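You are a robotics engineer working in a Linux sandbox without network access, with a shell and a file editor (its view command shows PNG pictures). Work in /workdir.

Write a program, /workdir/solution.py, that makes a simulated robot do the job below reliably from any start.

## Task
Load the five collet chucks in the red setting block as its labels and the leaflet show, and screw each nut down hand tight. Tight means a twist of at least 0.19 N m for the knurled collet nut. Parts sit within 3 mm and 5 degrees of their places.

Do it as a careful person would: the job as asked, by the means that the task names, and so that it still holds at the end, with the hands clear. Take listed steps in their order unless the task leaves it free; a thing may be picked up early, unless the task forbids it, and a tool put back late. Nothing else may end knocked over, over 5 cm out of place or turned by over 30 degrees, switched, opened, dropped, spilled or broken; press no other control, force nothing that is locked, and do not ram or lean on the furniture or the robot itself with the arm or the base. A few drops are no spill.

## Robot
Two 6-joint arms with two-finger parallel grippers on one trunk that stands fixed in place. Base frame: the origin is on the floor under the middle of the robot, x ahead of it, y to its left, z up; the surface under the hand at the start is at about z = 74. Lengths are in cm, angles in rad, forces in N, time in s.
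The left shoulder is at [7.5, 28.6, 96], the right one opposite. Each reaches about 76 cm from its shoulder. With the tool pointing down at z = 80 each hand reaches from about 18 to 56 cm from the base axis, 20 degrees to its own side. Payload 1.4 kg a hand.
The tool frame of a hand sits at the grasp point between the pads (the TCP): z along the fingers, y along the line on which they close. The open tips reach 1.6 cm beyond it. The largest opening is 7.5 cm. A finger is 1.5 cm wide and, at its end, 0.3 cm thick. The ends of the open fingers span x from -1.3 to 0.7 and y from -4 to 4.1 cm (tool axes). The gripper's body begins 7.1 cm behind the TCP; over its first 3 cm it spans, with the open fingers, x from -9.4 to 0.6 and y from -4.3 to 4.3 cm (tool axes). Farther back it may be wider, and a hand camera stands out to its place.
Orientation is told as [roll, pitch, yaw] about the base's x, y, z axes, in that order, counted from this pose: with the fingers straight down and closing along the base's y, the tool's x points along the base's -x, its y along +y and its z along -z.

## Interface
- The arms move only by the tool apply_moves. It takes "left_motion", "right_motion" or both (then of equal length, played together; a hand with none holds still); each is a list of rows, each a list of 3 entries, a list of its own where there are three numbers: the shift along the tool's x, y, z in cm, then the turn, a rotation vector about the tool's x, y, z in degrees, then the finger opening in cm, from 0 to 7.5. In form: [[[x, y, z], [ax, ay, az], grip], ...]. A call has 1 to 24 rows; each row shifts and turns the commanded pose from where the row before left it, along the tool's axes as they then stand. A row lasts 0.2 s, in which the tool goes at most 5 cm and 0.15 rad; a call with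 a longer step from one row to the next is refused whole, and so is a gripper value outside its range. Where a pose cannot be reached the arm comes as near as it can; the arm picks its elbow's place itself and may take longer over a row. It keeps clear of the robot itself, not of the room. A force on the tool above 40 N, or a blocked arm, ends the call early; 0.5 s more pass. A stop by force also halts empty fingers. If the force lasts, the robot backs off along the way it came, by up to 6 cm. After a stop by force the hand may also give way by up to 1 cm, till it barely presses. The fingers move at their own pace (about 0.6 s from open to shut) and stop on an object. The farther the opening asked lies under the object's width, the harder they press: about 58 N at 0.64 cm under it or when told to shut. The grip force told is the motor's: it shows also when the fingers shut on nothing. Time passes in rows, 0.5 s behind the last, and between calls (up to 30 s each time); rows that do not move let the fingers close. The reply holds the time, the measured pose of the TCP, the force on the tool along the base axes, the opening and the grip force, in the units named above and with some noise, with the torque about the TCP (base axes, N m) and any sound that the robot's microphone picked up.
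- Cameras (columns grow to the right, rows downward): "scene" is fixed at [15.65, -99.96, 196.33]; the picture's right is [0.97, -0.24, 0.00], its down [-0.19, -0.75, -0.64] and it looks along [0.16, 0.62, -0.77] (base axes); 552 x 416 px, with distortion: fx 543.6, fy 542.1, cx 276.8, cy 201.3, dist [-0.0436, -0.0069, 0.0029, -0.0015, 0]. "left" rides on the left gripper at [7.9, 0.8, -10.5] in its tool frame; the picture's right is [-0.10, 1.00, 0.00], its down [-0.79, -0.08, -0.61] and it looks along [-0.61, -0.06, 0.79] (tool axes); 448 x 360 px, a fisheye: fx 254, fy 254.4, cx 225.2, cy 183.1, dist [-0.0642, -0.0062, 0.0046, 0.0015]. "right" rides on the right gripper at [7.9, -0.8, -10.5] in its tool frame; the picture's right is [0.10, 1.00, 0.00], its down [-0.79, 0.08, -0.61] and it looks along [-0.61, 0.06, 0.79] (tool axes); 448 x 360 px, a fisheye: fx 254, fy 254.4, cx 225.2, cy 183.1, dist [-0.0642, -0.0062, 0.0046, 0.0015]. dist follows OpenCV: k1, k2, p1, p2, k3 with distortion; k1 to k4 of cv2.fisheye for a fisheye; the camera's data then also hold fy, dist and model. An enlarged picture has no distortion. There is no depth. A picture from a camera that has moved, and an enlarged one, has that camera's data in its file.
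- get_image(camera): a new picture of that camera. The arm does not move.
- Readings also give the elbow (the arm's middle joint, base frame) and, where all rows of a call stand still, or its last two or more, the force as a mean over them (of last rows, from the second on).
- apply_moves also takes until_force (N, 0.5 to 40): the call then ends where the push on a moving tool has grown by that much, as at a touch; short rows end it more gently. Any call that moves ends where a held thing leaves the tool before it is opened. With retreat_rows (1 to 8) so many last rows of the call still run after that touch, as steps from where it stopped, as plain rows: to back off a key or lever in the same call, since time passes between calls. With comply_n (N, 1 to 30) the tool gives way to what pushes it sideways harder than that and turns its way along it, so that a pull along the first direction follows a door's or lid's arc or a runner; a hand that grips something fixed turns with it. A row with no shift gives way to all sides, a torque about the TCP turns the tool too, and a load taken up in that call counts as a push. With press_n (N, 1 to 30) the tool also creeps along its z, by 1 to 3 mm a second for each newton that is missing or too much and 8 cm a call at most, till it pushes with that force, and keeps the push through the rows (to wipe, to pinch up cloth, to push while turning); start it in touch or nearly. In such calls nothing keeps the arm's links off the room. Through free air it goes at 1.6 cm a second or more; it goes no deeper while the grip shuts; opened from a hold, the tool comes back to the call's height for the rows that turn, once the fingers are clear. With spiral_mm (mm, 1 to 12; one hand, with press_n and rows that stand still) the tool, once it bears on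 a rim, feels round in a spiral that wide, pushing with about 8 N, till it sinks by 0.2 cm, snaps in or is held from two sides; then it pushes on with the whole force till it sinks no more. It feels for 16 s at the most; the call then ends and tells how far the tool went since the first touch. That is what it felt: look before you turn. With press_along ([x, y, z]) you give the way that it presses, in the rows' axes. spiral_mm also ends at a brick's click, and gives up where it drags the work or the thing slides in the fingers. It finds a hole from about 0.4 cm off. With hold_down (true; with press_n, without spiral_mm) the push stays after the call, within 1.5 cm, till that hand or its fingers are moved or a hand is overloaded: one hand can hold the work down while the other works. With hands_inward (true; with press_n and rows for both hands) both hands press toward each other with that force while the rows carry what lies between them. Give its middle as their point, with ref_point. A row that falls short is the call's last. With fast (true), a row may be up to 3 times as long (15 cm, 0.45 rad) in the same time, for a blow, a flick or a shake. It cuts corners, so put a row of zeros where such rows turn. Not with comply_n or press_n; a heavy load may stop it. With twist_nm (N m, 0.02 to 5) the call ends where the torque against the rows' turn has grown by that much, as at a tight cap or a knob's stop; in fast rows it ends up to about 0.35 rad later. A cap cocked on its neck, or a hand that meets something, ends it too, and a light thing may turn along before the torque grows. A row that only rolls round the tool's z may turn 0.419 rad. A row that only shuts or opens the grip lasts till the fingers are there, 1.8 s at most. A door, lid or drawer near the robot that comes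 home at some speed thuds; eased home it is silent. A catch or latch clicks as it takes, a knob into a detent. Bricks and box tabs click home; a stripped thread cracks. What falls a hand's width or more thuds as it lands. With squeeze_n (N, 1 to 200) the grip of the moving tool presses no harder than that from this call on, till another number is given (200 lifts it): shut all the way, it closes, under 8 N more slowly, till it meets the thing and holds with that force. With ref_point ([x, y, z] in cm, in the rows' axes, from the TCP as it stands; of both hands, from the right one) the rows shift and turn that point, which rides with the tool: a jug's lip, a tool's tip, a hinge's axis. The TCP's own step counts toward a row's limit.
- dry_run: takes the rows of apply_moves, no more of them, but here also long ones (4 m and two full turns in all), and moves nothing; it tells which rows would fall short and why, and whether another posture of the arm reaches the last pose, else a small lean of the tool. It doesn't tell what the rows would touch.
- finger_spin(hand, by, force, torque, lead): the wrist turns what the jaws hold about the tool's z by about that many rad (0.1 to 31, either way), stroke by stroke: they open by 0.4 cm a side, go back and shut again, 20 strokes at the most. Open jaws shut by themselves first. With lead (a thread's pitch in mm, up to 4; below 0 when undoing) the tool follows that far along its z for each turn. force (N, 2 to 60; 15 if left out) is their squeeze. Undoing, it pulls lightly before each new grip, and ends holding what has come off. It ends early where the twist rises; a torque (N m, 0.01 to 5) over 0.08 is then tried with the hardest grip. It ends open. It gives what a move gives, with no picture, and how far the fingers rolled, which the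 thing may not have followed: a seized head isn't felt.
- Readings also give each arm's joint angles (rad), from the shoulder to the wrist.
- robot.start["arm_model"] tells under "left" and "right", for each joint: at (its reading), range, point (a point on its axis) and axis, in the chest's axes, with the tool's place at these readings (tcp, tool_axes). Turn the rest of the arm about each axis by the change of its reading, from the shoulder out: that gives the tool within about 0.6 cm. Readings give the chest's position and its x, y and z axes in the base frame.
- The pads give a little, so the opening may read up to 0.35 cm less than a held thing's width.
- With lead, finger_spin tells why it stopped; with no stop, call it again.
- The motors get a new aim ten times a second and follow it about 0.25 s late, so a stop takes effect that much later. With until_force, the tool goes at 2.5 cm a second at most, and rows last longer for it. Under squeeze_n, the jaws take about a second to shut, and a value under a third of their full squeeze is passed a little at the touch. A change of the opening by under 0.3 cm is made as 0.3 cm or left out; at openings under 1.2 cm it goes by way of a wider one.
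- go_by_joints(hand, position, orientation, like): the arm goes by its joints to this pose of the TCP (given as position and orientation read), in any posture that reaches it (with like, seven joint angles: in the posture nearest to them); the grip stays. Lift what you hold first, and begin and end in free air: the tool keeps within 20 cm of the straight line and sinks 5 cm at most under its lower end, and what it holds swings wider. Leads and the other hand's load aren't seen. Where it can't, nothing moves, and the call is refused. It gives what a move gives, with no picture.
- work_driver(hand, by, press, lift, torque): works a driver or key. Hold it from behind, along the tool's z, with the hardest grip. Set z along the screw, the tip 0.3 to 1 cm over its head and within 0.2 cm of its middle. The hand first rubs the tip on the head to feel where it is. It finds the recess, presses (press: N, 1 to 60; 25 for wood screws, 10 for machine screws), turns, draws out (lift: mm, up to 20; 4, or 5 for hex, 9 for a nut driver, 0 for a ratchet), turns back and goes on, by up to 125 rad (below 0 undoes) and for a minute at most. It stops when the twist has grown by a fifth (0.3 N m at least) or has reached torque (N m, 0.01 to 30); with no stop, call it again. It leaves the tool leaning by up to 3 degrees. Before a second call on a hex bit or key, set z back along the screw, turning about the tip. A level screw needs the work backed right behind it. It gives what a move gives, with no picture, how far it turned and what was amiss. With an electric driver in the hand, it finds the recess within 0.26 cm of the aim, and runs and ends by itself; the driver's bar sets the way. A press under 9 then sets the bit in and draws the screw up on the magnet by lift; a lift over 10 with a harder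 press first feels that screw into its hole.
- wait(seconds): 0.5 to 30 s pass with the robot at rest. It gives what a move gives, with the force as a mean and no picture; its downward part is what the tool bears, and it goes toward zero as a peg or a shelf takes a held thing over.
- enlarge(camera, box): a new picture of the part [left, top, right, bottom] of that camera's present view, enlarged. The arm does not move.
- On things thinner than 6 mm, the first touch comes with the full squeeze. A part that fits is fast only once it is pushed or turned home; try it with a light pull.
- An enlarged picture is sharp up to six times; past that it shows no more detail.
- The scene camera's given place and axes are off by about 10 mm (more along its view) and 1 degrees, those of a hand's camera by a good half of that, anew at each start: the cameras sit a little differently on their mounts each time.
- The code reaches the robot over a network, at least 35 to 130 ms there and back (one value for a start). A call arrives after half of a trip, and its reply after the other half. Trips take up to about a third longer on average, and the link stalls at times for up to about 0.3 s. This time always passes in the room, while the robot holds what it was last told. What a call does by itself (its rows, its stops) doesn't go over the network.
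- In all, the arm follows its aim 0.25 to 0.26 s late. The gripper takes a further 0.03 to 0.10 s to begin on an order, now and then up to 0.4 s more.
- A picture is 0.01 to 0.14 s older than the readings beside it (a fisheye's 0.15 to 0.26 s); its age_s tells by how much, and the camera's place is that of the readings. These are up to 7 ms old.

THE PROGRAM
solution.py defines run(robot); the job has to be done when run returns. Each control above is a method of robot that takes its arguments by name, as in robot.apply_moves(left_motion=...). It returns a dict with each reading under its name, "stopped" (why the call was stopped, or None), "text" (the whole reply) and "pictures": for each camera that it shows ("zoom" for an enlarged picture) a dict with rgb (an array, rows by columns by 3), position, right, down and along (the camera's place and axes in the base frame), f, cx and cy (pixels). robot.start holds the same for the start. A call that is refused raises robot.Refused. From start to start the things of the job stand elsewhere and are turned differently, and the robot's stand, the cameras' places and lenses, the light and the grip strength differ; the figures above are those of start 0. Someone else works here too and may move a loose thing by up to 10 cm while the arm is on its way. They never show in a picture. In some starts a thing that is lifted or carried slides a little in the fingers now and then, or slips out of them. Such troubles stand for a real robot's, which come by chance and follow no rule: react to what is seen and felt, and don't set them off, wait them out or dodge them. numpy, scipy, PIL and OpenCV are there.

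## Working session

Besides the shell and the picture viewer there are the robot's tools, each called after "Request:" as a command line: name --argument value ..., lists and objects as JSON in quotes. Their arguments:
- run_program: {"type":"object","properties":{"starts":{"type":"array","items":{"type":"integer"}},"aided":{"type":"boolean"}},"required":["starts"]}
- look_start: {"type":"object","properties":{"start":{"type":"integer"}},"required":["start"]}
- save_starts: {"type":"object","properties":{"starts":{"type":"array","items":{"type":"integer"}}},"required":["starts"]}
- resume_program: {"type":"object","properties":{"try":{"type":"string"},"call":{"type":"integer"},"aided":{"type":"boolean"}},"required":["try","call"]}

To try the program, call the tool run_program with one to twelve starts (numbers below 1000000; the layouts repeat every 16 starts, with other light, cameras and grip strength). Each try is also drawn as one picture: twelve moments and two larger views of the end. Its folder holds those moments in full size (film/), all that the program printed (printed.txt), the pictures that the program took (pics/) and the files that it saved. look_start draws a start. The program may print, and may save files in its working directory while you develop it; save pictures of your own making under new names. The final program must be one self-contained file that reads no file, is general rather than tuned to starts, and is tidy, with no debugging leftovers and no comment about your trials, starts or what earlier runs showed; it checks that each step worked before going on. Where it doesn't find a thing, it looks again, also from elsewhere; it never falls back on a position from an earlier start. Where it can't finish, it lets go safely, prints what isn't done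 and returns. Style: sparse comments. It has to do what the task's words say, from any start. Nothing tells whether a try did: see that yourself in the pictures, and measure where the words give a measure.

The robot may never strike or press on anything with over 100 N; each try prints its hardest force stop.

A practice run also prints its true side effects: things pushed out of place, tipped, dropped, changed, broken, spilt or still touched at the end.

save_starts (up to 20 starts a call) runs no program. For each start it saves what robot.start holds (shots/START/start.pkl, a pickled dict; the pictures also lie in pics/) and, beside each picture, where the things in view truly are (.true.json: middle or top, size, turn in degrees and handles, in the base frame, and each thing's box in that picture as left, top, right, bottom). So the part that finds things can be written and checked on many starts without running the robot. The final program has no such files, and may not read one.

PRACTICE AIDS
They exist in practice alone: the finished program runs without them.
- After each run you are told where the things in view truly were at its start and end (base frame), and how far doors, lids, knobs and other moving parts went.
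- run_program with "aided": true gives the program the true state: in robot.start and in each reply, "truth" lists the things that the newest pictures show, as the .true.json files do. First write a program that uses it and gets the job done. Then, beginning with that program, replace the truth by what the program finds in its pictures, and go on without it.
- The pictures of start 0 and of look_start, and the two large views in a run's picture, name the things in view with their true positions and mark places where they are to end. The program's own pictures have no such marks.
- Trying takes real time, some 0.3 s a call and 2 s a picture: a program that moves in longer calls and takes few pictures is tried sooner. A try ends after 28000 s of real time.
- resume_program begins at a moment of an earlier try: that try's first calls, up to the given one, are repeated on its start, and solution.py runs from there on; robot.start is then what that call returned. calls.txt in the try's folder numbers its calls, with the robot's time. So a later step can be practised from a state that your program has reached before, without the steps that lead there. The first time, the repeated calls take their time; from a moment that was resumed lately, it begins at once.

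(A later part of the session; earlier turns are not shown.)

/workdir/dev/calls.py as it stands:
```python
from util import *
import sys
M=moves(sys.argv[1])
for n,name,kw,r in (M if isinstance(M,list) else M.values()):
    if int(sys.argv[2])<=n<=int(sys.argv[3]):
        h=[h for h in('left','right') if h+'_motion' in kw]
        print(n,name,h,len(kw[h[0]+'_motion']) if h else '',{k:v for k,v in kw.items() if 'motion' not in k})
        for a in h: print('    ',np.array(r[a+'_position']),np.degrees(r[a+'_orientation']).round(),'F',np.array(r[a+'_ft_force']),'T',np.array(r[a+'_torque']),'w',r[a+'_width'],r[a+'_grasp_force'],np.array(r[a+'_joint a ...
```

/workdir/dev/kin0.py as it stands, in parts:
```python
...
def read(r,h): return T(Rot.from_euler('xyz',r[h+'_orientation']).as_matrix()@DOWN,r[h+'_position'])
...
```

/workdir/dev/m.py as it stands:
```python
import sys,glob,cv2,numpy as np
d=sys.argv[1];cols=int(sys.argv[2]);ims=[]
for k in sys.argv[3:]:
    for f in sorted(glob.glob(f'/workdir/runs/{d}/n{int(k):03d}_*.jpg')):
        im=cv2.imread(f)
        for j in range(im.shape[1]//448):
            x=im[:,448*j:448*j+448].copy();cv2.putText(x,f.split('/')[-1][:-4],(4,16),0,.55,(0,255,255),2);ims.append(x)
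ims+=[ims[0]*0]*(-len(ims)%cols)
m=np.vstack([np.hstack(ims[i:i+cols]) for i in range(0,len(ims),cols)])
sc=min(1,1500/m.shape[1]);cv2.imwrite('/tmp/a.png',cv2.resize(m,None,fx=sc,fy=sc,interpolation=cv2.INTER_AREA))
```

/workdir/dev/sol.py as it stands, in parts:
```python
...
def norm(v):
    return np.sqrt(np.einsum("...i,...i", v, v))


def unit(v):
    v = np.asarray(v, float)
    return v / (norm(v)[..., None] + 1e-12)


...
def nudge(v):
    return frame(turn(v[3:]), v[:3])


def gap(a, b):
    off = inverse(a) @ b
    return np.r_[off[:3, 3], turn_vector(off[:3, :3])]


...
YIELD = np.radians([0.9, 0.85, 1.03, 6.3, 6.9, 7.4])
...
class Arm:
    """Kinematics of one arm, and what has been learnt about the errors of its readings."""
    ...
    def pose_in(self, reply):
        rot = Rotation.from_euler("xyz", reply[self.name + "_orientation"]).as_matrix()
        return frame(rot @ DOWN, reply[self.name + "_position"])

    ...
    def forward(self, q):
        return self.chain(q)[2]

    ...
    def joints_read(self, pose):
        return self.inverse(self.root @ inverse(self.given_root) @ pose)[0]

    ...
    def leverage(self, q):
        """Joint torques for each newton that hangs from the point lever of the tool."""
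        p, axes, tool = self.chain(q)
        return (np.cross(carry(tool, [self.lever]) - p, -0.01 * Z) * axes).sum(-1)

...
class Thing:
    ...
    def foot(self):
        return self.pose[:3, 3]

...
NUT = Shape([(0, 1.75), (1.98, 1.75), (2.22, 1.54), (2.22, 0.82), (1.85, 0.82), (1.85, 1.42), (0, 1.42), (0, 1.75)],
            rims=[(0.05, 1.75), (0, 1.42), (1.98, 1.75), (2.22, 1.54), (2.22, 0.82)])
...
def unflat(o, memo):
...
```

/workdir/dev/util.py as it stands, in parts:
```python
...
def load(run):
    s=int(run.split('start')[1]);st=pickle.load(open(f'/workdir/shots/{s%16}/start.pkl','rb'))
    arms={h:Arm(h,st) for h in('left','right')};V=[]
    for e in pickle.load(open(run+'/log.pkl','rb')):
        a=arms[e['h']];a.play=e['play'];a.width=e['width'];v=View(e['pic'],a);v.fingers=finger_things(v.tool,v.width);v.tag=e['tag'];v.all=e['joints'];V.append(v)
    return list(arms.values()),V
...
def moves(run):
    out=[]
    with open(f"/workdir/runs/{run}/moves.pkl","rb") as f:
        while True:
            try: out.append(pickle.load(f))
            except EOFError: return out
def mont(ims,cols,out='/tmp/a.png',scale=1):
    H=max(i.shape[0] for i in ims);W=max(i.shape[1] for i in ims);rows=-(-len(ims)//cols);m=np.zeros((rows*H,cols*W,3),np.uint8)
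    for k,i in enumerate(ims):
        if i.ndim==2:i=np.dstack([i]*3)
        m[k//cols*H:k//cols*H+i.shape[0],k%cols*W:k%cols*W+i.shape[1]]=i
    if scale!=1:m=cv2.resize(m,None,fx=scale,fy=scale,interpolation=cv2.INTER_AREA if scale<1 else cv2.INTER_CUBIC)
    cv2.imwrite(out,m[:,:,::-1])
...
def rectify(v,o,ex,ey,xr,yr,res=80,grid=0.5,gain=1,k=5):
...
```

View /tmp/a.png

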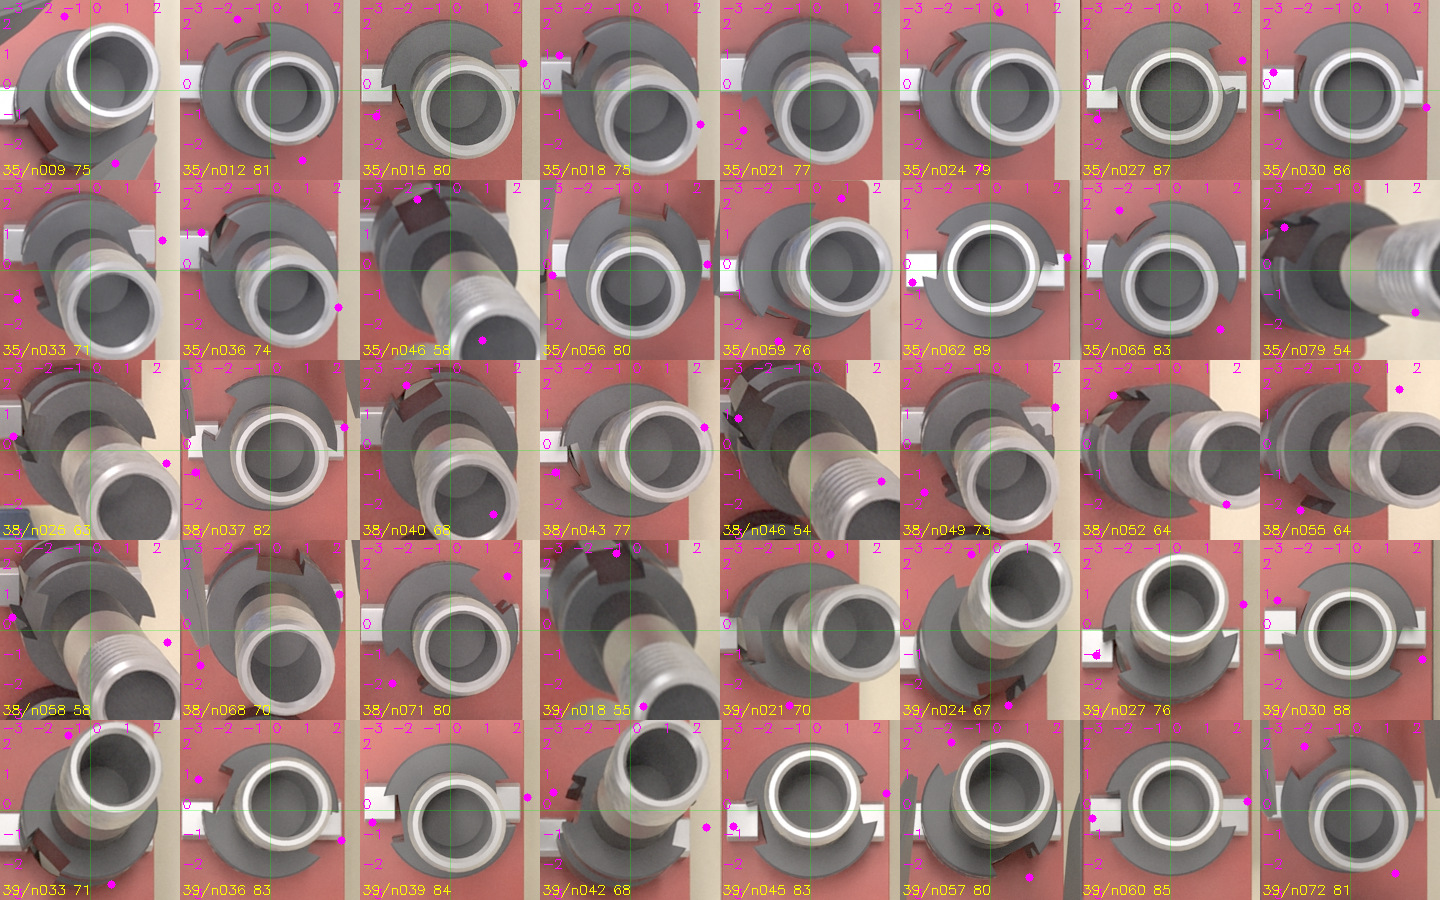

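```bash
cd /workdir/dev; cat > q.py <<'EOF'
import glob,re
for d in sorted(glob.glob('/workdir/runs/020_start3[4589]')):
    L=open(d+'/log.txt').read().splitlines()
    for i,l in enumerate(L):
        if '_slot' in l:
            tw=[x for x in L[i:i+6] if '] twist' in x][:1];lo=[x for x in L[i:i+9] if '_locate' in x][:1]
            if tw and lo:
                z=float(lo[0].split('[')[2].split(']')[0].split()[2]);su=[x for x in L[i:i+4] if '_surround' in x][0].split()[5]
                print(d[-2:],l.split()[0][1:],su[0],'off',l.split()[-1][:-3],tw[0].split('twist')[1][:75].replace('None',''),'HOME' if z<.35 else '')
EOF
python3 q.py
```

```text
34 81 r off 58  2.59 71.12 70.55 -0.05 [-3.3 -0.9  1.1] [ 0.02  0.05 -0.07]  
34 98 r off 35  2.66 55.00 44.52 0.01 [ 0.4 -1.   0.1] [ 0.   -0.07  0.03] stopped in row  
34 113 r off -7  2.63 -33.84 -26.91 -0.77 [1.8 1.1 0.1] [ 0.06  0.07 -0.05] stopped in row  HOME
34 185 l off 76  2.66 89.12 88.93 -0.07 [-1.1  1.7  0.4] [-0.02  0.03 -0.1 ]  
34 202 l off 68  2.59 88.00 87.86 -0.85 [ 3.6 -1.6  1.4] [ 0.02  0.14 -0.02]  HOME
34 244 l off 33  2.66 46.12 45.01 -0.84 [ 4.7 -0.7  1. ] [ 0.03  0.04 -0.16]  HOME
35 72 l off 70  2.59 83.48 82.82 -0.07 [-9.8  7.9 -0.2] [-0.05 -0.09 -0.13]  
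35 89 r off 64  2.66 84.35 83.70 -0.15 [-10.   -4.7  -0.5] [ 0.02  0.04 -0.1 ]  
35 107 l off -20  2.62 -46.48 -46.00 -0.05 [-2.8  0.9  0.5] [-0.03  0.02  0.07]  
35 124 l off 25  2.59 59.10 58.08 -0.07 [-9.2  5.3  0. ] [-0.06 -0.14 -0.08]  
35 138 l off -31  2.66 -71.24 -70.71 -0.04 [-3.4  1.1  0.3] [-0.01  0.08  0.07]  
35 153 r off -83  2.59 -120.00 -119.33 -0.01 [4.9 5.4 2.5] [-0.04  0.24  0.03]  
35 170 l off -22  2.66 -34.73 -34.05 -0.03 [ 1.3 -2.2  2.8] [0.03 0.05 0.06]  
35 186 l off 12  2.69 32.35 31.41 -0.06 [-0.4  0.4  3.5] [-0.01 -0.07 -0.14]  
35 201 l off -22  2.62 -48.48 -47.87 -0.04 [-3.3  1.6 -0.1] [-0.02 -0.07  0.08]  
35 216 l off 28  2.62 62.10 60.56 -0.80 [-3.3  3.1 -0.3] [-0.02  0.02 -0.2 ]  HOME
35 258 r off 64  2.59 77.48 77.01 -0.92 [-4.2 -0.7  0.2] [-0.03 -0.16 -0.17]  HOME
35 304 l off -4  2.66 -16.73 -15.96 0.00 [ 4.7 -2.3  3.4] [0.   0.02 0.05]  
35 320 l off -66  2.66 -84.00 -83.31 -0.06 [-8.2  3.6  0.6] [-0.06 -0.11  0.05]  
35 337 l off -9  2.59 -35.48 -34.78 -0.07 [-1.5  0.7  2.9] [-0.04 -0.05  0.09]  
35 352 l off 49  2.66 83.10 81.77 -0.84 [-2.7  1.9  0. ] [ 0.01  0.02 -0.16]  HOME
35 419 r off 32  2.62 45.48 44.41 -0.80 [-1.7  1.5  0. ] [-0.13 -0.09 -0.11]  HOME
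38 149 r off 10  2.61 22.78 18.05 -0.83 [-0.4 -0.6 -0.4] [-0.07  0.03  0.02] stopped in row HOME
38 211 l off -16  2.57 -29.43 -28.94 -0.00 [-1.  -0.1  1.6] [-0.03 -0.05  0.02]  
38 226 l off 56  2.61 75.66 75.07 -0.02 [ 6.5 -5.1  3. ] [-0.02  0.15 -0.07]  
38 242 l off -16  2.61 -43.18 -42.16 -0.13 [-4.4  2.1  2.4] [ 0.   -0.07  0.08]  
38 257 l off 24  2.61 57.41 56.69 -0.06 [-2.9  2.   0.4] [-0.05  0.07 -0.08]  
38 272 l off -32  2.61 -72.93 -72.17 -0.02 [-2.4  0.9 -0.2] [-0.01  0.02  0.08]  
38 288 l off 44  2.61 91.16 90.79 -0.09 [-6.2  7.   0.4] [ 0.05 -0.06 -0.11]  
38 304 l off -50  2.65 -63.43 -62.50 -0.00 [ 5.8 -1.8  0.2] [-0.01  0.14  0.08]  
38 319 l off 9  2.65 28.66 28.03 -0.78 [-9.6  6.9 -0.7] [-0.04 -0.02 -0.19]  HOME
38 360 l off -26  2.65 -39.43 -38.83 -0.01 [ 4.7 -2.3  3.2] [-0.03  0.18  0.17]  
38 376 l off -42  2.61 -62.30 -59.61 -0.80 [ 1.  -2.2 -0.3] [0.05 0.07 0.01] stopped in row  HOME
39 125 r off 80  2.60 92.73 91.97 -0.11 [-2.6 -1.   0. ] [ 0.01  0.09 -0.13]  
39 142 r off -74  2.60 -94.36 -93.71 -0.12 [-4.9 -3.3 -0.5] [0.   0.06 0.02]  
39 158 r off 76  2.60 102.48 101.50 -0.11 [ 0.5 -0.7  1.2] [ 0.    0.08 -0.07]  
39 174 r off -18  2.60 -52.11 -51.70 -0.11 [-3.4 -2.4 -0.1] [0.05 0.04 0.06]  
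39 188 r off 22  2.62 62.23 61.51 -0.05 [-5.  -1.8  2.8] [ 0.02  0.05 -0.12]  
39 204 r off 74  2.60 120.00 119.60 -0.12 [-3.9 -0.4  1.2] [-0.02  0.07 -0.01]  
39 219 r off 23  2.64 35.73 34.89 -0.06 [-0.2  1.1  6.1] [ 0.06  0.11 -0.02]  
39 232 r off -8  2.60 -28.36 -27.33 -0.06 [-4.6 -2.3  3. ] [-0.02 -0.03  0.11]  
39 247 r off 13  2.60 39.48 38.73 -0.06 [-0.5 -0.2  0.7] [-0.02  0.03 -0.1 ]  
39 262 r off -11  2.64 -45.11 -44.01 -0.77 [-4.  -2.3  0.1] [ 0.11 -0.02  0.14]  HOME
39 321 r off 60  2.66 72.73 71.50 -0.05 [-3.6 -0.4  0.8] [-0.08  0.03 -0.14]  
39 338 r off -5  2.62 -25.36 -17.99 -0.69 [ 0.7 -0.1  0.3] [ 0.05 -0.01 -0.04] stopped in r HOME
39 398 l off 54  2.62 66.73 60.46 -0.81 [ 1.7 -0.9 -1. ] [-0.02  0.02  0.07] stopped in row HOME
```

```bash
cd /workdir/dev; sed -n '/MOVE/,$p' ../runs/020_start40/log.txt | grep -v SAVED | cut -c1-200 | head -24; echo; tail -32 ../runs/020_start43/log.txt | grep -v SAVED | cut -c1-200 | head -22; python3 m.py 020_start40 3 8 9; ls ../runs/020_start43/ | grep jpg | tail -4
```

```text
[81 t153 r309 c37] MOVE chuck@[38.5 20.7 76.2] right 0.64 to 12 [56.46 -2.86 74.75] 11.10 50.00
[84 t165 r320 c37] n008_pregrasp 0.79 [ 0.   -0.21  0.22]
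[89 t171 r326 c38] closed 2.66 2.72 [-0.36 -0.08 -0.03 -0.   -0.01 -0.  ]
[94 t188 r356 c38] watch 29.30 10.77
[96 t188 r362 c40] n009_hold 0.59 [ 3.16 -2.21  0.13] [  0.8  -19.95   0.14]
[96 t188 r362 c40] TROUBLE the chuck cannot be put there in this grip
[98 t193 r368 c40] TROUBLE the chuck cannot be put there in this grip
[100 t196 r373 c41] TROUBLE the chuck cannot be put there in this grip
[101 t197 r375 c41] TROUBLE out of reach
[102 t198 r378 c41] TROUBLE out of reach
[103 t199 r379 c41] TROUBLE out of reach
[104 t200 r381 c41] TROUBLE out of reach
[105 t201 r383 c41] TROUBLE out of reach
[106 t202 r384 c41] TROUBLE out of reach
[111 t218 r407 c41] END 224 MB

[331 t541 r1009 c56] MOVE chuck@[51.1 32.9 76.1] left 0.81 to 12 [ 39.83 -22.49  74.75] 10.44 70.00
[333 t543 r1012 c56] n050_pregrasp 0.90 [-0.02  0.15 -0.13]
[338 t548 r1019 c56] closed 2.65 2.72 [ 0.04  0.08 -0.04 -0.   -0.   -0.  ]
  call 342 apply_moves {} -> stopped in row 14 (left hand): the arm was blocked; the commanded pose is now the measured one
[342 t561 r1047 c56] TROUBLE stopped in row 14 (left hand): the arm was blocked; the commanded pose is now the measured one
[348 t576 r1079 c57] n051_hold 0.96 [ 0.03  0.1  -0.04] [-0.36 -0.27 -0.  ]
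[349 t577 r1082 c57] steer 0 [-0.1   0.34  0.04] [-0.38 -0.07 -0.35]
[350 t579 r1085 c57] steer 0 [ 0.06  0.16 -0.14] [-0.3  -0.06 -0.57]
[353 t583 r1093 c57] MOVE chuck@[49.7 20.6 76.3] left 0.76 to 10 [ 39.81 -16.09  74.75] 11.10 60.00
[356 t590 r1104 c57] n052_pregrasp 0.78 [-0.16  0.35 -0.21]
[359 t594 r1109 c57] closed 2.66 2.72 [-0.04 -0.1   0.12  0.   -0.    0.01]
[364 t609 r1141 c58] watch 30.23 24.40
[366 t609 r1146 c60] n053_hold 0.72 [4.09 0.73 1.07] [ -0.62 -24.05  -0.13]
[366 t609 r1146 c60] TROUBLE the chuck cannot be put there in this grip
[371 t624 r1179 c62] n054_hold 0.74 [-0.45 -0.4  -2.73] [ -0.07 -16.5   -0.2 ]
[371 t624 r1179 c62] TROUBLE the chuck cannot be put there in this grip
[373 t628 r1187 c62] TROUBLE the chuck cannot be put there in this grip
[375 t630 r1192 c62] TROUBLE the chuck cannot be put there in this grip
[377 t633 r1196 c62] TROUBLE the chuck cannot be put there in this grip
[379 t636 r1202 c62] TROUBLE the chuck cannot be put there in this grip
[381 t638 r1207 c62] TROUBLE the chuck cannot be put there in this grip
[383 t641 r1212 c62] TROUBLE the chuck cannot be put there in this grip
n051_hold.jpg
n052_pregrasp.jpg
n053_hold.jpg
n054_hold.jpg
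```

View /tmp/a.png

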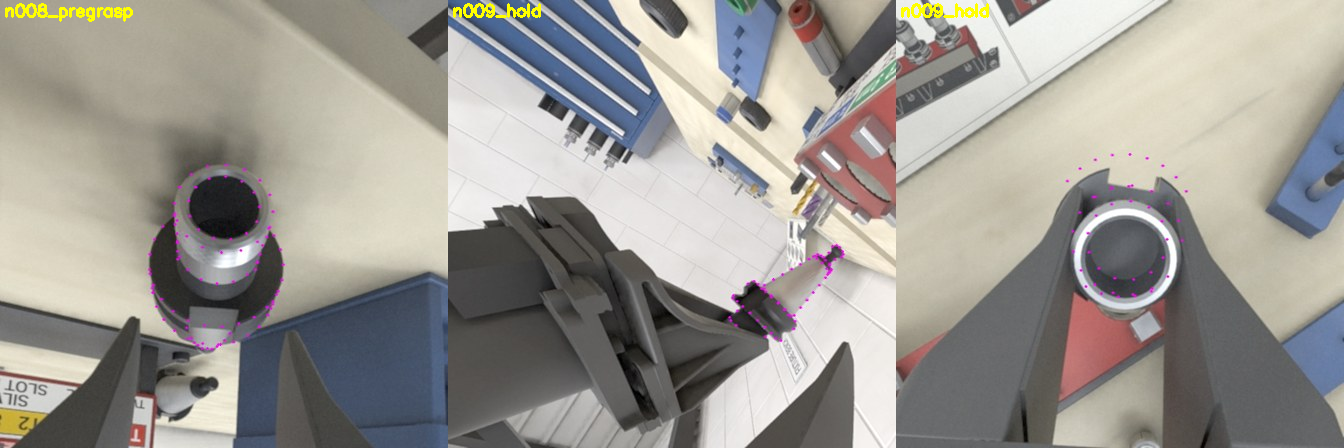

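```bash
cd /workdir/dev; python3 calls.py 020_start43 339 343 | cut -c1-200; grep -n -B3 -A14 "passed its limit" ../runs/020_start34/log.txt | grep -v SAVED | cut -c1-170 | head -24; python3 calls.py 020_start34 918 926 | cut -c1-200; grep -h "closed" ../runs/020*/log.txt | awk '$7>4' | cut -c1-100
```

```text
339 apply_moves ['left'] 5 {}
     [53.01 28.78 76.72] [  3.  18. -78.] F [ 2.4 -2.4 -5.6] T [-0.25 -0.02  0.06] w 2.65 50.4 [ 0.21  1.14  0.    1.01  1.07  1.88 -1.15] 
340 apply_moves ['left'] 3 {}
     [52.86 28.88 78.06] [  2.  18. -79.] F [-0.3 -0.3 -6.3] T [-0.19 -0.09  0.  ] w 2.65 49.6 [ 0.21  1.12  0.    0.99  1.11  1.87 -1.15] 
341 apply_moves ['left'] 24 {}
     [50.97 -7.67 95.52] [ 22. -42. -74.] F [ 3.8 -2.4 -4.1] T [-0.07 -0.02 -0.03] w 2.65 49.8 [ 0.72  0.69  0.    1.17  0.47  1.54 -0.41] 
342 apply_moves ['left'] 14 {}
     [ 40.05 -22.25  93.97] [ -2. -69. -58.] F [-0.7  0.  -2.1] T [ 0.03  0.06 -0.02] w 2.65 49.4 [ 0.98  0.67  0.    1.54 -0.27  1.5  -0.02] stopped in row 14 (left hand): the arm was blocked
343 wait []  {'seconds': 0.5}
450-[916 t1443 r2528 c81] MOVE nut@[ 37.7 -29.2  75.1] right 0.80 to 10 [56.6  -5.72 87.1 ] 1.84 40.00
451-[918 t1447 r2532 c81] n190_pregrasp 0.77 [ 0.01 -0.08  0.03]
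452:  call 921 apply_moves {} -> stopped in row 4 (right hand): the force on the tool passed its limit at 40 N (the readings are from after the stop); the commanded pose 
453:[921 t1451 r2537 c81] TROUBLE stopped in row 4 (right hand): the force on the tool passed its limit at 40 N (the readings are from after the stop); the commanded pose
455-[921 t1451 r2538 c82] MOVE nut@[ 37.7 -29.2  75.1] right 0.79 to 10 [56.6  -5.72 87.1 ] 1.84 40.00
456-[923 t1454 r2542 c82] n191_pregrasp 0.71 [0.01 0.11 0.05]
457-[927 t1460 r2549 c82] closed 3.40 3.50 [ 0.03  0.1   0.03  0.    0.   -0.  ]
458-[931 t1473 r2572 c82] watch 26.81 19.60
459-[933 t1473 r2574 c82] n192_guide 0.78
460-[933 t1473 r2575 c82] n193_hold 0.74 [0.23 0.08 0.06] [0.07 0.2  0.  ]
461-[936 t1477 r2581 c82] steer 2 [-0.09  0.1  -0.4 ] [ 0.41 -0.59  0.  ]
462-[938 t1477 r2584 c82] n194_guide 0.88
463-[938 t1477 r2584 c82] n195_hold 0.76 [-0.04  0.01 -0.09] [ 0.18 -0.09  0.  ]
464-[940 t1480 r2587 c82] steer 1 [-0.04  0.    0.12] [ 0.23 -0.58  0.  ]
465-[942 t1480 r2589 c83] n196_guide 0.86
466-[942 t1480 r2589 c83] n197_hold 0.74 [-0.01 -0.    0.07] [ 0.16  0.07 -0.  ]
467-[943 t1481 r2591 c83] steer 0 [-0.01  0.    0.16] [ 0.12 -0.65  0.  ]
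919 apply_moves ['right'] 5 {}
     [ 35.45 -29.41  76.81] [ -4. -40.   3.] F [-2.  -0.9  2.9] T [-0.01  0.11  0.04] w 4.74 0.1 [ 0.07  0.25  0.    2.78 -0.59  1.66  0.02] 
920 apply_moves ['right'] 1 {}
     [ 35.81 -29.48  76.98] [ -4. -41.   2.] F [-1.3 -0.7  0.4] T [ 0.05 -0.03 -0.01] w 4.74 0.0 [ 0.06  0.25  0.    2.77 -0.59  1.66  0.01] 
921 apply_moves ['right'] 4 {}
     [ 36.27 -29.51  75.5 ] [ -4. -40.   2.] F [1.4 0.1 0.6] T [0.04 0.   0.02] w 4.74 0.0 [ 0.06  0.34  0.    2.74 -0.64  1.66  0.02] stopped in row 4 (right hand): the force on the to
922 apply_moves ['right'] 12 {}
     [ 35.07 -27.61  80.4 ] [ -2. -42. -46.] F [-1.9 -1.5  0.1] T [ 0.05 -0.01  0.08] w 4.74 0.2 [0.34 0.19 0.   2.49 0.15 2.25 1.05] 
924 apply_moves ['right'] 4 {}
     [ 36.05 -28.56  77.3 ] [ -4. -43. -45.] F [-1.3 -0.3  1.2] T [-0.06  0.01 -0.01] w 4.74 0.0 [ 0.3   0.34  0.    2.49 -0.02  2.25  1.  ] 
925 apply_moves ['right'] 4 {}
     [ 36.57 -28.97  75.86] [ -3. -43. -45.] F [-1.5  0.3  1.1] T [-0.02  0.02 -0.04] w 4.74 0.1 [ 0.29  0.41  0.    2.49 -0.11  2.25  0.98] 
926 apply_moves ['right'] 1 {}
     [ 36.57 -29.    75.82] [ -3. -42. -46.] F [-0.5  1.1  0.8] T [-0.01 -0.04 -0.04] w 4.74 0.0 [ 0.28  0.4   0.    2.49 -0.1   2.24  0.98] 
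[276 t468 r862 c49] closed 4.50 4.55 [-0.2   0.09 -0.18 -0.   -0.    0.  ]
[250 t446 r794 c49] closed 4.58 4.55 [-0.06  0.21  0.16 -0.01 -0.   -0.01]
[283 t508 r903 c51] closed 4.55 4.55 [-0.01  0.11  0.05 -0.    0.   -0.  ]
[419 t735 r1311 c59] closed 4.53 4.55 [-0.01  0.04  0.24 -0.01 -0.    0.  ]
[95 t150 r330 c32] closed 4.49 4.55 [ 0.1   0.01  0.26 -0.    0.   -0.  ]
[364 t583 r1026 c47] closed 4.55 4.55 [ 0.09 -0.03  0.19 -0.    0.    0.  ]
[428 t688 r1223 c54] closed 4.58 4.55 [-0.21  0.02  0.13 -0.   -0.   -0.  ]
```

```bash
cd /workdir/dev; cat > q.py <<'EOF'
from util import *
st=pickle.load(open('/workdir/shots/0/start.pkl','rb'));A={h:Arm(h,st) for h in('left','right')}
out=[]
for d in sorted(glob.glob('/workdir/runs/020_*')+glob.glob('/workdir/runs/019_*')):
    run=d.split('/')[-1];M=moves(run);cmd={};prev=None
    for n,name,kw,r in M:
        for h in A:
            rows=kw.get(h+'_motion')
            if h not in cmd: cmd[h]=A[h].pose_in(r);continue
            if rows:
                before=cmd[h].copy();steps=[]
                for t,a,g in rows: cmd[h]=cmd[h]@nudge(np.r_[t,np.radians(a)]);steps.append((norm(np.array(t)),norm(np.array(a))))
                g=gap(cmd[h],A[h].pose_in(r))
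                stop=r['stopped'] or ''
                if 'blocked' in stop: print(run,n,stop[:40],len(rows),'gap after %.1f cm %.1f deg'%(norm(g[:3]),np.degrees(norm(g[3:]))),'steps',np.array(steps)[-8:].T, 'gap before',gap(before,A[h].pose_in(prev)))
                elif not stop: out.append((norm(g[:3]),np.degrees(norm(g[3:])),run,n))
                if stop or 'out of reach' in r['text']: cmd[h]=A[h].pose_in(r)
        prev=r
for k in(0,1): print([('%.1f %.1f'%o[:2],o[2][-2:],o[3]) for o in sorted(out,key=lambda o:-o[k])[:14]])
print([m for m in moves('020_start43') if m[0]==342][0][3]['text'][:500])
EOF
python3 q.py
```

```text
019_start17 203 stopped in row 24 (right hand): the arm  24 gap after 10.7 cm 19.2 deg steps [[2.8  2.83 2.87 2.91 2.67 4.17 4.17 4.17]
 [7.17 7.17 7.17 7.17 5.93 6.38 6.42 6.37]] gap before [-0.69  1.04  1.88 -0.04 -0.04 -0.  ]
020_start43 342 stopped in row 14 (left hand): the arm w 14 gap after 10.9 cm 17.9 deg steps [[2.23 2.23 2.22 1.57 2.21 1.53 1.37 0.55]
 [4.07 4.07 4.07 3.23 0.02 0.02 0.03 0.01]] gap before [ 4.34 -2.26  1.71  0.07  0.12 -0.  ]
[('15.1 45.9', '17', 851), ('7.3 11.1', '39', 112), ('7.1 11.1', '39', 111), ('7.0 10.7', '16', 201), ('7.0 11.2', '39', 115), ('6.9 10.6', '16', 202), ('6.8 11.7', '39', 117), ('6.8 11.6', '39', 118), ('6.8 11.2', '39', 110), ('6.8 10.3', '16', 200), ('6.7 11.3', '39', 116), ('6.7 10.1', '41', 261), ('6.6 10.1', '41', 251), ('6.6 10.8', '23', 57)]
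[('15.1 45.9', '17', 851), ('6.8 11.7', '39', 117), ('6.8 11.6', '39', 118), ('6.5 11.4', '39', 104), ('6.7 11.3', '39', 116), ('6.4 11.2', '34', 176), ('6.8 11.2', '39', 110), ('7.0 11.2', '39', 115), ('7.3 11.1', '39', 112), ('7.1 11.1', '39', 111), ('6.0 11.1', '39', 55), ('6.5 11.0', '23', 56), ('6.3 11.0', '39', 103), ('6.0 10.9', '42', 110)]
clock: 560.8
left_position: [40.05, -22.25, 93.97]
left_orientation: [-0.028, -1.197, -1.021]
left_ft_force: [-0.7, 0.0, -2.1]
left_torque: [0.03, 0.06, -0.02]
left_width: 2.65
left_grasp_force: 49.4
left_joint angles: [0.976, 0.67, 0.0, 1.543, -0.269, 1.499, -0.017]
left_elbow: [16.3, 14.79, 116.7]
right_position: [20.43, -39.0, 103.43]
right_orientation: [-0.014, -0.397, -0.515]
right_ft_force: [-0.3, -0.3, 0.0]
right_torque: [-0.02, 0.0, 0.01]
right_width: 7.5
right_grasp_force: 0.1
right_joi
```

```bash
cd /workdir/dev; cat > q.py <<'EOF'
from util import *
st=pickle.load(open('/workdir/shots/0/start.pkl','rb'));A={h:Arm(h,st) for h in('left','right')}
def sag(a,pose):
    q=a.joints_read(pose);return norm(a.forward(q-YIELD*4.6*a.leverage(q))[:3,3]-a.forward(q)[:3,3])
for run,lo,hi in(('020_start43',341,342),('019_start17',203,203),('020_start39',102,112)):
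    M=moves(run);cmd={}
    for n,name,kw,r in M:
        for h in A:
            rows=kw.get(h+'_motion')
            if h not in cmd: cmd[h]=A[h].pose_in(r);continue
            if rows:
                P=[]
                for t,a,g in rows: cmd[h]=cmd[h]@nudge(np.r_[t,np.radians(a)]);P.append(cmd[h][:3,3])
                if lo<=n<=hi: print(run,n,len(rows),'meas',np.array(r[h+'_position']),'model sag %.1f'%sag(A[h],A[h].pose_in(r)),'gap %.1f'%norm(P[-1]-r[h+'_position']));print(np.array(P)[-9:].T.round(1)) if r['stopped'] else 0
                if r['stopped'] or 'out of reach' in r['text']: cmd[h]=A[h].pose_in(r)
EOF
python3 q.py
```

```text
020_start43 341 24 meas [50.97 -7.67 95.52] model sag 5.2 gap 5.2
020_start43 342 14 meas [ 40.05 -22.25  93.97] model sag 6.7 gap 10.9
[[ 46.6  45.3  43.9  42.4  41.2  41.4  41.4  41.5  41.4]
 [-18.9 -20.3 -21.6 -22.8 -23.8 -24.  -24.1 -24.2 -24.2]
 [106.5 107.6 108.7 109.8 110.2 108.  106.5 105.1 104.6]]
019_start17 203 24 meas [49.61 21.95 98.22] model sag 6.3 gap 10.7
[[ 42.6  42.9  43.1  43.3  43.3  45.1  47.2  48.9  50.2]
 [ 19.1  19.4  19.6  19.6  19.5  20.6  22.   22.9  23.4]
 [110.  112.8 115.6 118.5 121.4 119.8 116.4 112.7 108.8]]
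020_start39 102 3 meas [46.29 -0.6  79.42] model sag 2.6 gap 2.7
020_start39 103 24 meas [ 54.39 -12.08 101.58] model sag 7.2 gap 6.3
020_start39 104 5 meas [ 55.55 -11.34  96.78] model sag 7.3 gap 6.5
020_start39 105 12 meas [ 55.72 -23.41  90.92] model sag 3.2 gap 0.4
020_start39 110 7 meas [ 55.73 -10.96  92.91] model sag 7.2 gap 6.8
020_start39 111 3 meas [ 55.76 -10.97  93.  ] model sag 7.2 gap 7.1
020_start39 112 1 meas [ 55.67 -11.09  93.06] model sag 7.2 gap 7.3
```

```bash
cd /workdir/dev; cat > q.py <<'EOF'
from util import *
st=pickle.load(open('/workdir/shots/0/start.pkl','rb'));A={h:Arm(h,st) for h in('left','right')}
out=[]
for d in sorted(glob.glob('/workdir/runs/020_*')+glob.glob('/workdir/runs/019_*')):
    run=d.split('/')[-1];M=moves(run);cmd={};prev=None
    for n,name,kw,r in M:
        for h in A:
            rows=kw.get(h+'_motion')
            if h not in cmd: cmd[h]=A[h].pose_in(r);continue
            if rows:
                P=[cmd[h][:3,3]];g0=norm(P[0]-prev[h+'_position'])
                for t,a,g in rows: cmd[h]=cmd[h]@nudge(np.r_[t,np.radians(a)]);P.append(cmd[h][:3,3])
                P=np.array(P);g=norm(P[-1]-r[h+'_position']);stop=r['stopped'] or ''
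                if g>4.5 and len(rows)>3 and r[h+'_grasp_force']>20 and (not stop or 'block' in stop): out.append((P[-1,2]-P[-4,2],run[-2:],n,len(rows),'g0 %.1f g %.1f'%(g0,g),'dt %.1f'%(r['clock']-prev['clock']-.2*len(rows)),np.diff(P[-8:,2]).round(1),norm(np.diff(P[-4:],axis=0)).round(1),stop[-8:]))
                if stop or 'out of reach' in r['text']: cmd[h]=A[h].pose_in(r)
        prev=r
print(len(out))
for o in sorted(out,key=lambda o:o[0])[:26]: print('%.1f'%o[0],*o[1:])
EOF
python3 q.py
```

```text
100
-11.0 17 203 24 g0 2.3 g 10.7 dt 1.2 [ 2.8  2.9  2.9 -1.6 -3.4 -3.7 -3.9] [4.2 4.2 4.2] ured one
-4.4 41 238 24 g0 4.7 g 5.7 dt 0.5 [-1.7 -1.7 -1.8 -1.7 -1.6 -1.5 -1.3] [2.  1.8 1.6] 
-4.3 39 103 24 g0 2.7 g 6.3 dt 0.9 [ 2.3  0.6 -1.2 -1.3 -1.4 -1.4 -1.5] [2.1 1.9 1.7] 
-4.1 16 196 23 g0 3.2 g 6.3 dt 0.7 [-2.  -2.2 -1.9 -2.  -1.8 -1.6 -0.7] [2.9 2.5 1. ] 
-3.5 23 48 24 g0 2.1 g 6.4 dt 0.8 [-1.  -1.1 -1.2 -1.3 -1.4 -1.2 -0.9] [4.1 3.2 2.4] 
-3.4 43 342 14 g0 5.2 g 10.9 dt 1.1 [ 1.1  1.1  0.4 -2.2 -1.5 -1.4 -0.5] [1.5 1.4 0.5] ured one
-3.1 36 235 16 g0 4.1 g 5.2 dt 0.6 [-1.8 -1.9 -2.  -1.7 -1.3 -1.3 -0.5] [1.4 1.4 0.5] 
-2.7 34 289 19 g0 3.5 g 4.9 dt 0.6 [-1.3 -1.3 -1.3 -1.3 -1.1 -1.1 -0.5] [1.4 1.4 0.6] 
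-2.6 39 117 6 g0 6.7 g 6.8 dt 0.6 [-0.4 -1.1 -1.1 -1.1 -1.1 -0.4] [1.1 1.1 0.4] 
-2.6 16 207 6 g0 5.6 g 6.3 dt 0.5 [-0.4 -1.1 -1.1 -1.1 -1.1 -0.4] [1.1 1.1 0.4] 
-2.5 37 396 6 g0 4.9 g 5.0 dt 0.7 [-0.4 -1.1 -1.1 -1.1 -1.1 -0.4] [1.1 1.1 0.4] 
-2.5 30 213 6 g0 4.9 g 4.8 dt 0.6 [-0.4 -1.1 -1.1 -1.1 -1.1 -0.4] [1.1 1.1 0.4] 
-2.5 36 312 6 g0 4.7 g 4.7 dt 0.6 [-0.4 -1.  -1.  -1.  -1.  -0.4] [1.1 1.1 0.4] 
-2.5 39 65 6 g0 5.8 g 5.7 dt 0.7 [-0.4 -1.  -1.  -1.  -1.  -0.4] [1.  1.  0.4] 
-2.5 44 312 6 g0 4.7 g 4.8 dt 0.6 [-0.4 -1.  -1.  -1.  -1.  -0.4] [1.  1.  0.4] 
-2.5 42 115 6 g0 5.3 g 5.3 dt 0.5 [-0.4 -1.  -1.  -1.  -1.  -0.4] [1.  1.  0.4] 
-2.5 37 327 6 g0 4.3 g 4.5 dt 0.6 [-0.4 -1.  -1.  -1.  -1.  -0.4] [1.  1.  0.4] 
-2.4 35 410 6 g0 4.8 g 4.6 dt 0.6 [-0.4 -1.  -1.  -1.  -1.  -0.4] [1.  1.  0.4] 
-2.4 30 203 24 g0 3.6 g 4.7 dt 0.7 [-0.1 -0.3 -0.4 -0.5 -0.7 -0.8 -0.9] [2.6 2.4 2.2] 
-2.4 34 177 6 g0 6.4 g 6.1 dt 0.6 [-0.4 -1.  -1.  -1.  -1.  -0.4] [1.  1.  0.4] 
-2.4 23 58 6 g0 6.6 g 6.4 dt 0.6 [-0.4 -1.  -1.  -1.  -1.  -0.4] [1.  1.  0.4] 
-2.4 38 108 6 g0 5.1 g 5.0 dt 0.7 [-0.4 -1.  -1.  -1.  -1.  -0.4] [1.  1.  0.4] 
-2.4 36 248 6 g0 5.1 g 4.9 dt 0.6 [-0.4 -1.  -1.  -1.  -1.  -0.4] [1.  1.  0.4] 
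-2.4 38 76 6 g0 4.8 g 5.0 dt 0.6 [-0.4 -1.  -1.  -1.  -1.  -0.4] [1.  1.  0.4] 
-2.4 39 55 14 g0 3.4 g 6.0 dt 0.6 [ 0.3 -1.3 -1.5 -1.3 -1.  -1.  -0.4] [1.4 1.3 0.5] 
-2.4 41 262 6 g0 6.7 g 5.2 dt 0.7 [-0.4 -1.  -1.  -1.  -1.  -0.4] [1.  1.  0.4] 
```

```bash
cd /workdir/dev; cat > q.py <<'EOF'
from util import *
import re
ims=[]
for run,pat in (('020_start34','not home'),('020_start38','not home'),('020_start45','not home'),('020_start41','not down')):
    L=open(f'/workdir/runs/{run}/log.txt').read().splitlines()
    for i,l in [(i,l) for i,l in enumerate(L) if pat in l][:2]:
        k=[x for x in L[i-3:i] if '_locate' in x][-1];print(run,k);f=f'/workdir/runs/{run}/'+k.split()[4]+'.pkl'
        views,things,allt=unflat(pickle.load(open(f,'rb')),{})
        c=things[1]
        for v in views:
            side=unit(np.cross(Z,v.eye-c.foot));ims.append(rectify(v,np.r_[c.foot[:2],85.0],side,Z,(-2.2,2.2),(-1,10),40,grid=1,gain=1.5))
mont(ims,6)
EOF
python3 q.py; grep -A12 "not home" ../runs/020_start3[48]/log.txt ../runs/020_start45/log.txt | grep -v SAVED | grep -E "MOVE|locate|TROUBLE" | cut -d/ -f3- | cut -c1-150
```

```text
020_start34 [542 t810 r1515 c67] n117_locate 0.70 0.75 [-0.01  0.02  0.31] [ 0.01 -0.01  1.  ]
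020_start34 [567 t835 r1555 c68] n123_locate 0.67 0.63 [-0.    0.03  0.5 ] [ 0. -0.  1.]
020_start38 [653 t923 r1719 c74] n151_locate 0.77 0.57 [0.02 0.02 2.04] [0. 0. 1.]
020_start45 [424 t618 r1210 c67] n094_locate 0.74 0.68 [-0.04  0.01  0.35] [0. 0. 1.]
020_start41 [893 t1386 r2454 c94] n178_locate 0.59 0.57 [-0.03 -0.07 -0.38] [-0.02  0.    1.  ]
020_start41 [913 t1408 r2493 c95] n181_locate 0.56 0.57 [-0.04 -0.04 -0.38] [-0.01 -0.01  1.  ]
020_start34/log.txt:[542 t810 r1515 c67] TROUBLE the cutter is not home
020_start34/log.txt-[542 t810 r1515 c67] MOVE cutter12@[ 56.7 -12.1  89.5] right 0.41 to 12 [ 56.66 -12.12  85.  ] 5.60 30.00
020_start34/log.txt:[567 t835 r1555 c68] TROUBLE the cutter is not home
020_start34/log.txt-[567 t835 r1555 c68] MOVE cutter12@[ 56.7 -12.1  89.6] right 1.48 to 12 [ 56.66 -12.12  85.  ] 5.53 40.00
020_start38/log.txt:[653 t923 r1719 c74] TROUBLE the cutter is not home
020_start38/log.txt-[653 t923 r1719 c74] MOVE cutter12@[ 56.4 -17.7  91.2] right 0.27 to 12 [ 56.36 -17.7   85.  ] 5.60 30.00
020_start45/log.txt:[424 t618 r1210 c67] TROUBLE the cutter is not home
020_start45/log.txt-[424 t618 r1211 c67] MOVE cutter12@[ 50.4 -13.   89.5] right 0.17 to 12 [ 50.42 -13.    85.  ] 5.67 20.00
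```

View /tmp/a.png

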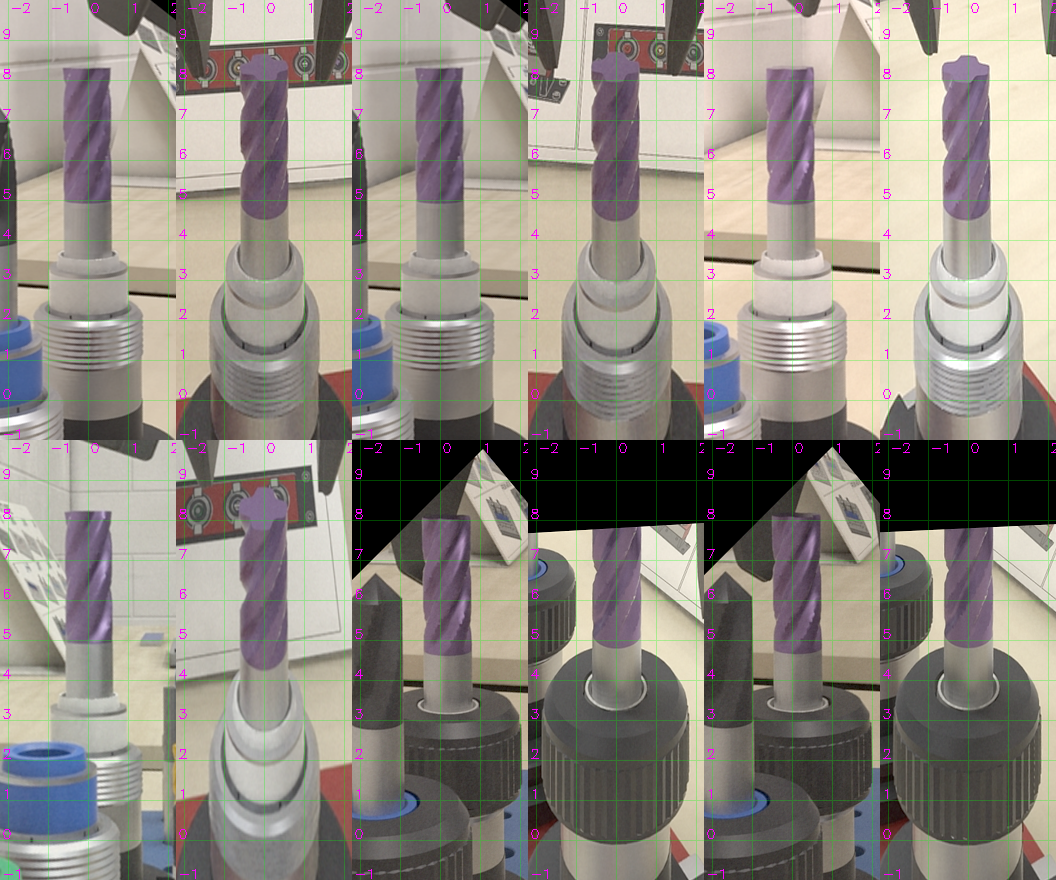

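```bash
cd /workdir/dev; cat > q.py <<'EOF'
from util import *
c=[]
for f in sorted(glob.glob('/workdir/runs/020_start3[4568]/n[12]*_hold.pkl')):
    views,things,allt=unflat(pickle.load(open(f,'rb')),{})
    t=things[0]
    if t.kind=='nut' and len(views)==2:
        for v in views: c.append((abs(unit(v.eye-t.middle)[2]),v,t,f,v.f/norm(v.eye-t.middle)))
c.sort(key=lambda x:x[0]);ims=[];seen=set()
for e,v,t,f,sc in c:
    key=(f.split('/')[-2],round(e,2))
    if key in seen or sc<25: continue
    seen.add(key);print(f,e,sc)
    side=unit(np.cross(Z,v.eye-t.foot));im=rectify(v,t.foot,side,Z,(-2.2,2.2),(-.8,3),100,grid=.5,gain=2.2)
    for z,r in NUT.outline:
        for s in(-1,1): cv2.circle(im,(int(220+s*r*100),int(300-z*100)),2,(255,0,0),-1)
    ims.append(im)
    if len(ims)==6:break
mont(ims,3)
EOF
python3 q.py
```

```text
/workdir/runs/020_start36/n200_hold.pkl 0.00604569287690298 37.456099800890804
/workdir/runs/020_start36/n204_hold.pkl 0.021172552798471262 35.89201546322346
/workdir/runs/020_start36/n226_hold.pkl 0.04248889001148437 32.80685464996591
/workdir/runs/020_start35/n220_hold.pkl 0.04475545116056698 38.98847941280865
/workdir/runs/020_start36/n180_hold.pkl 0.06910272426841141 30.963029297198855
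/workdir/runs/020_start38/n298_hold.pkl 0.08148187416424307 39.176630180476515
```

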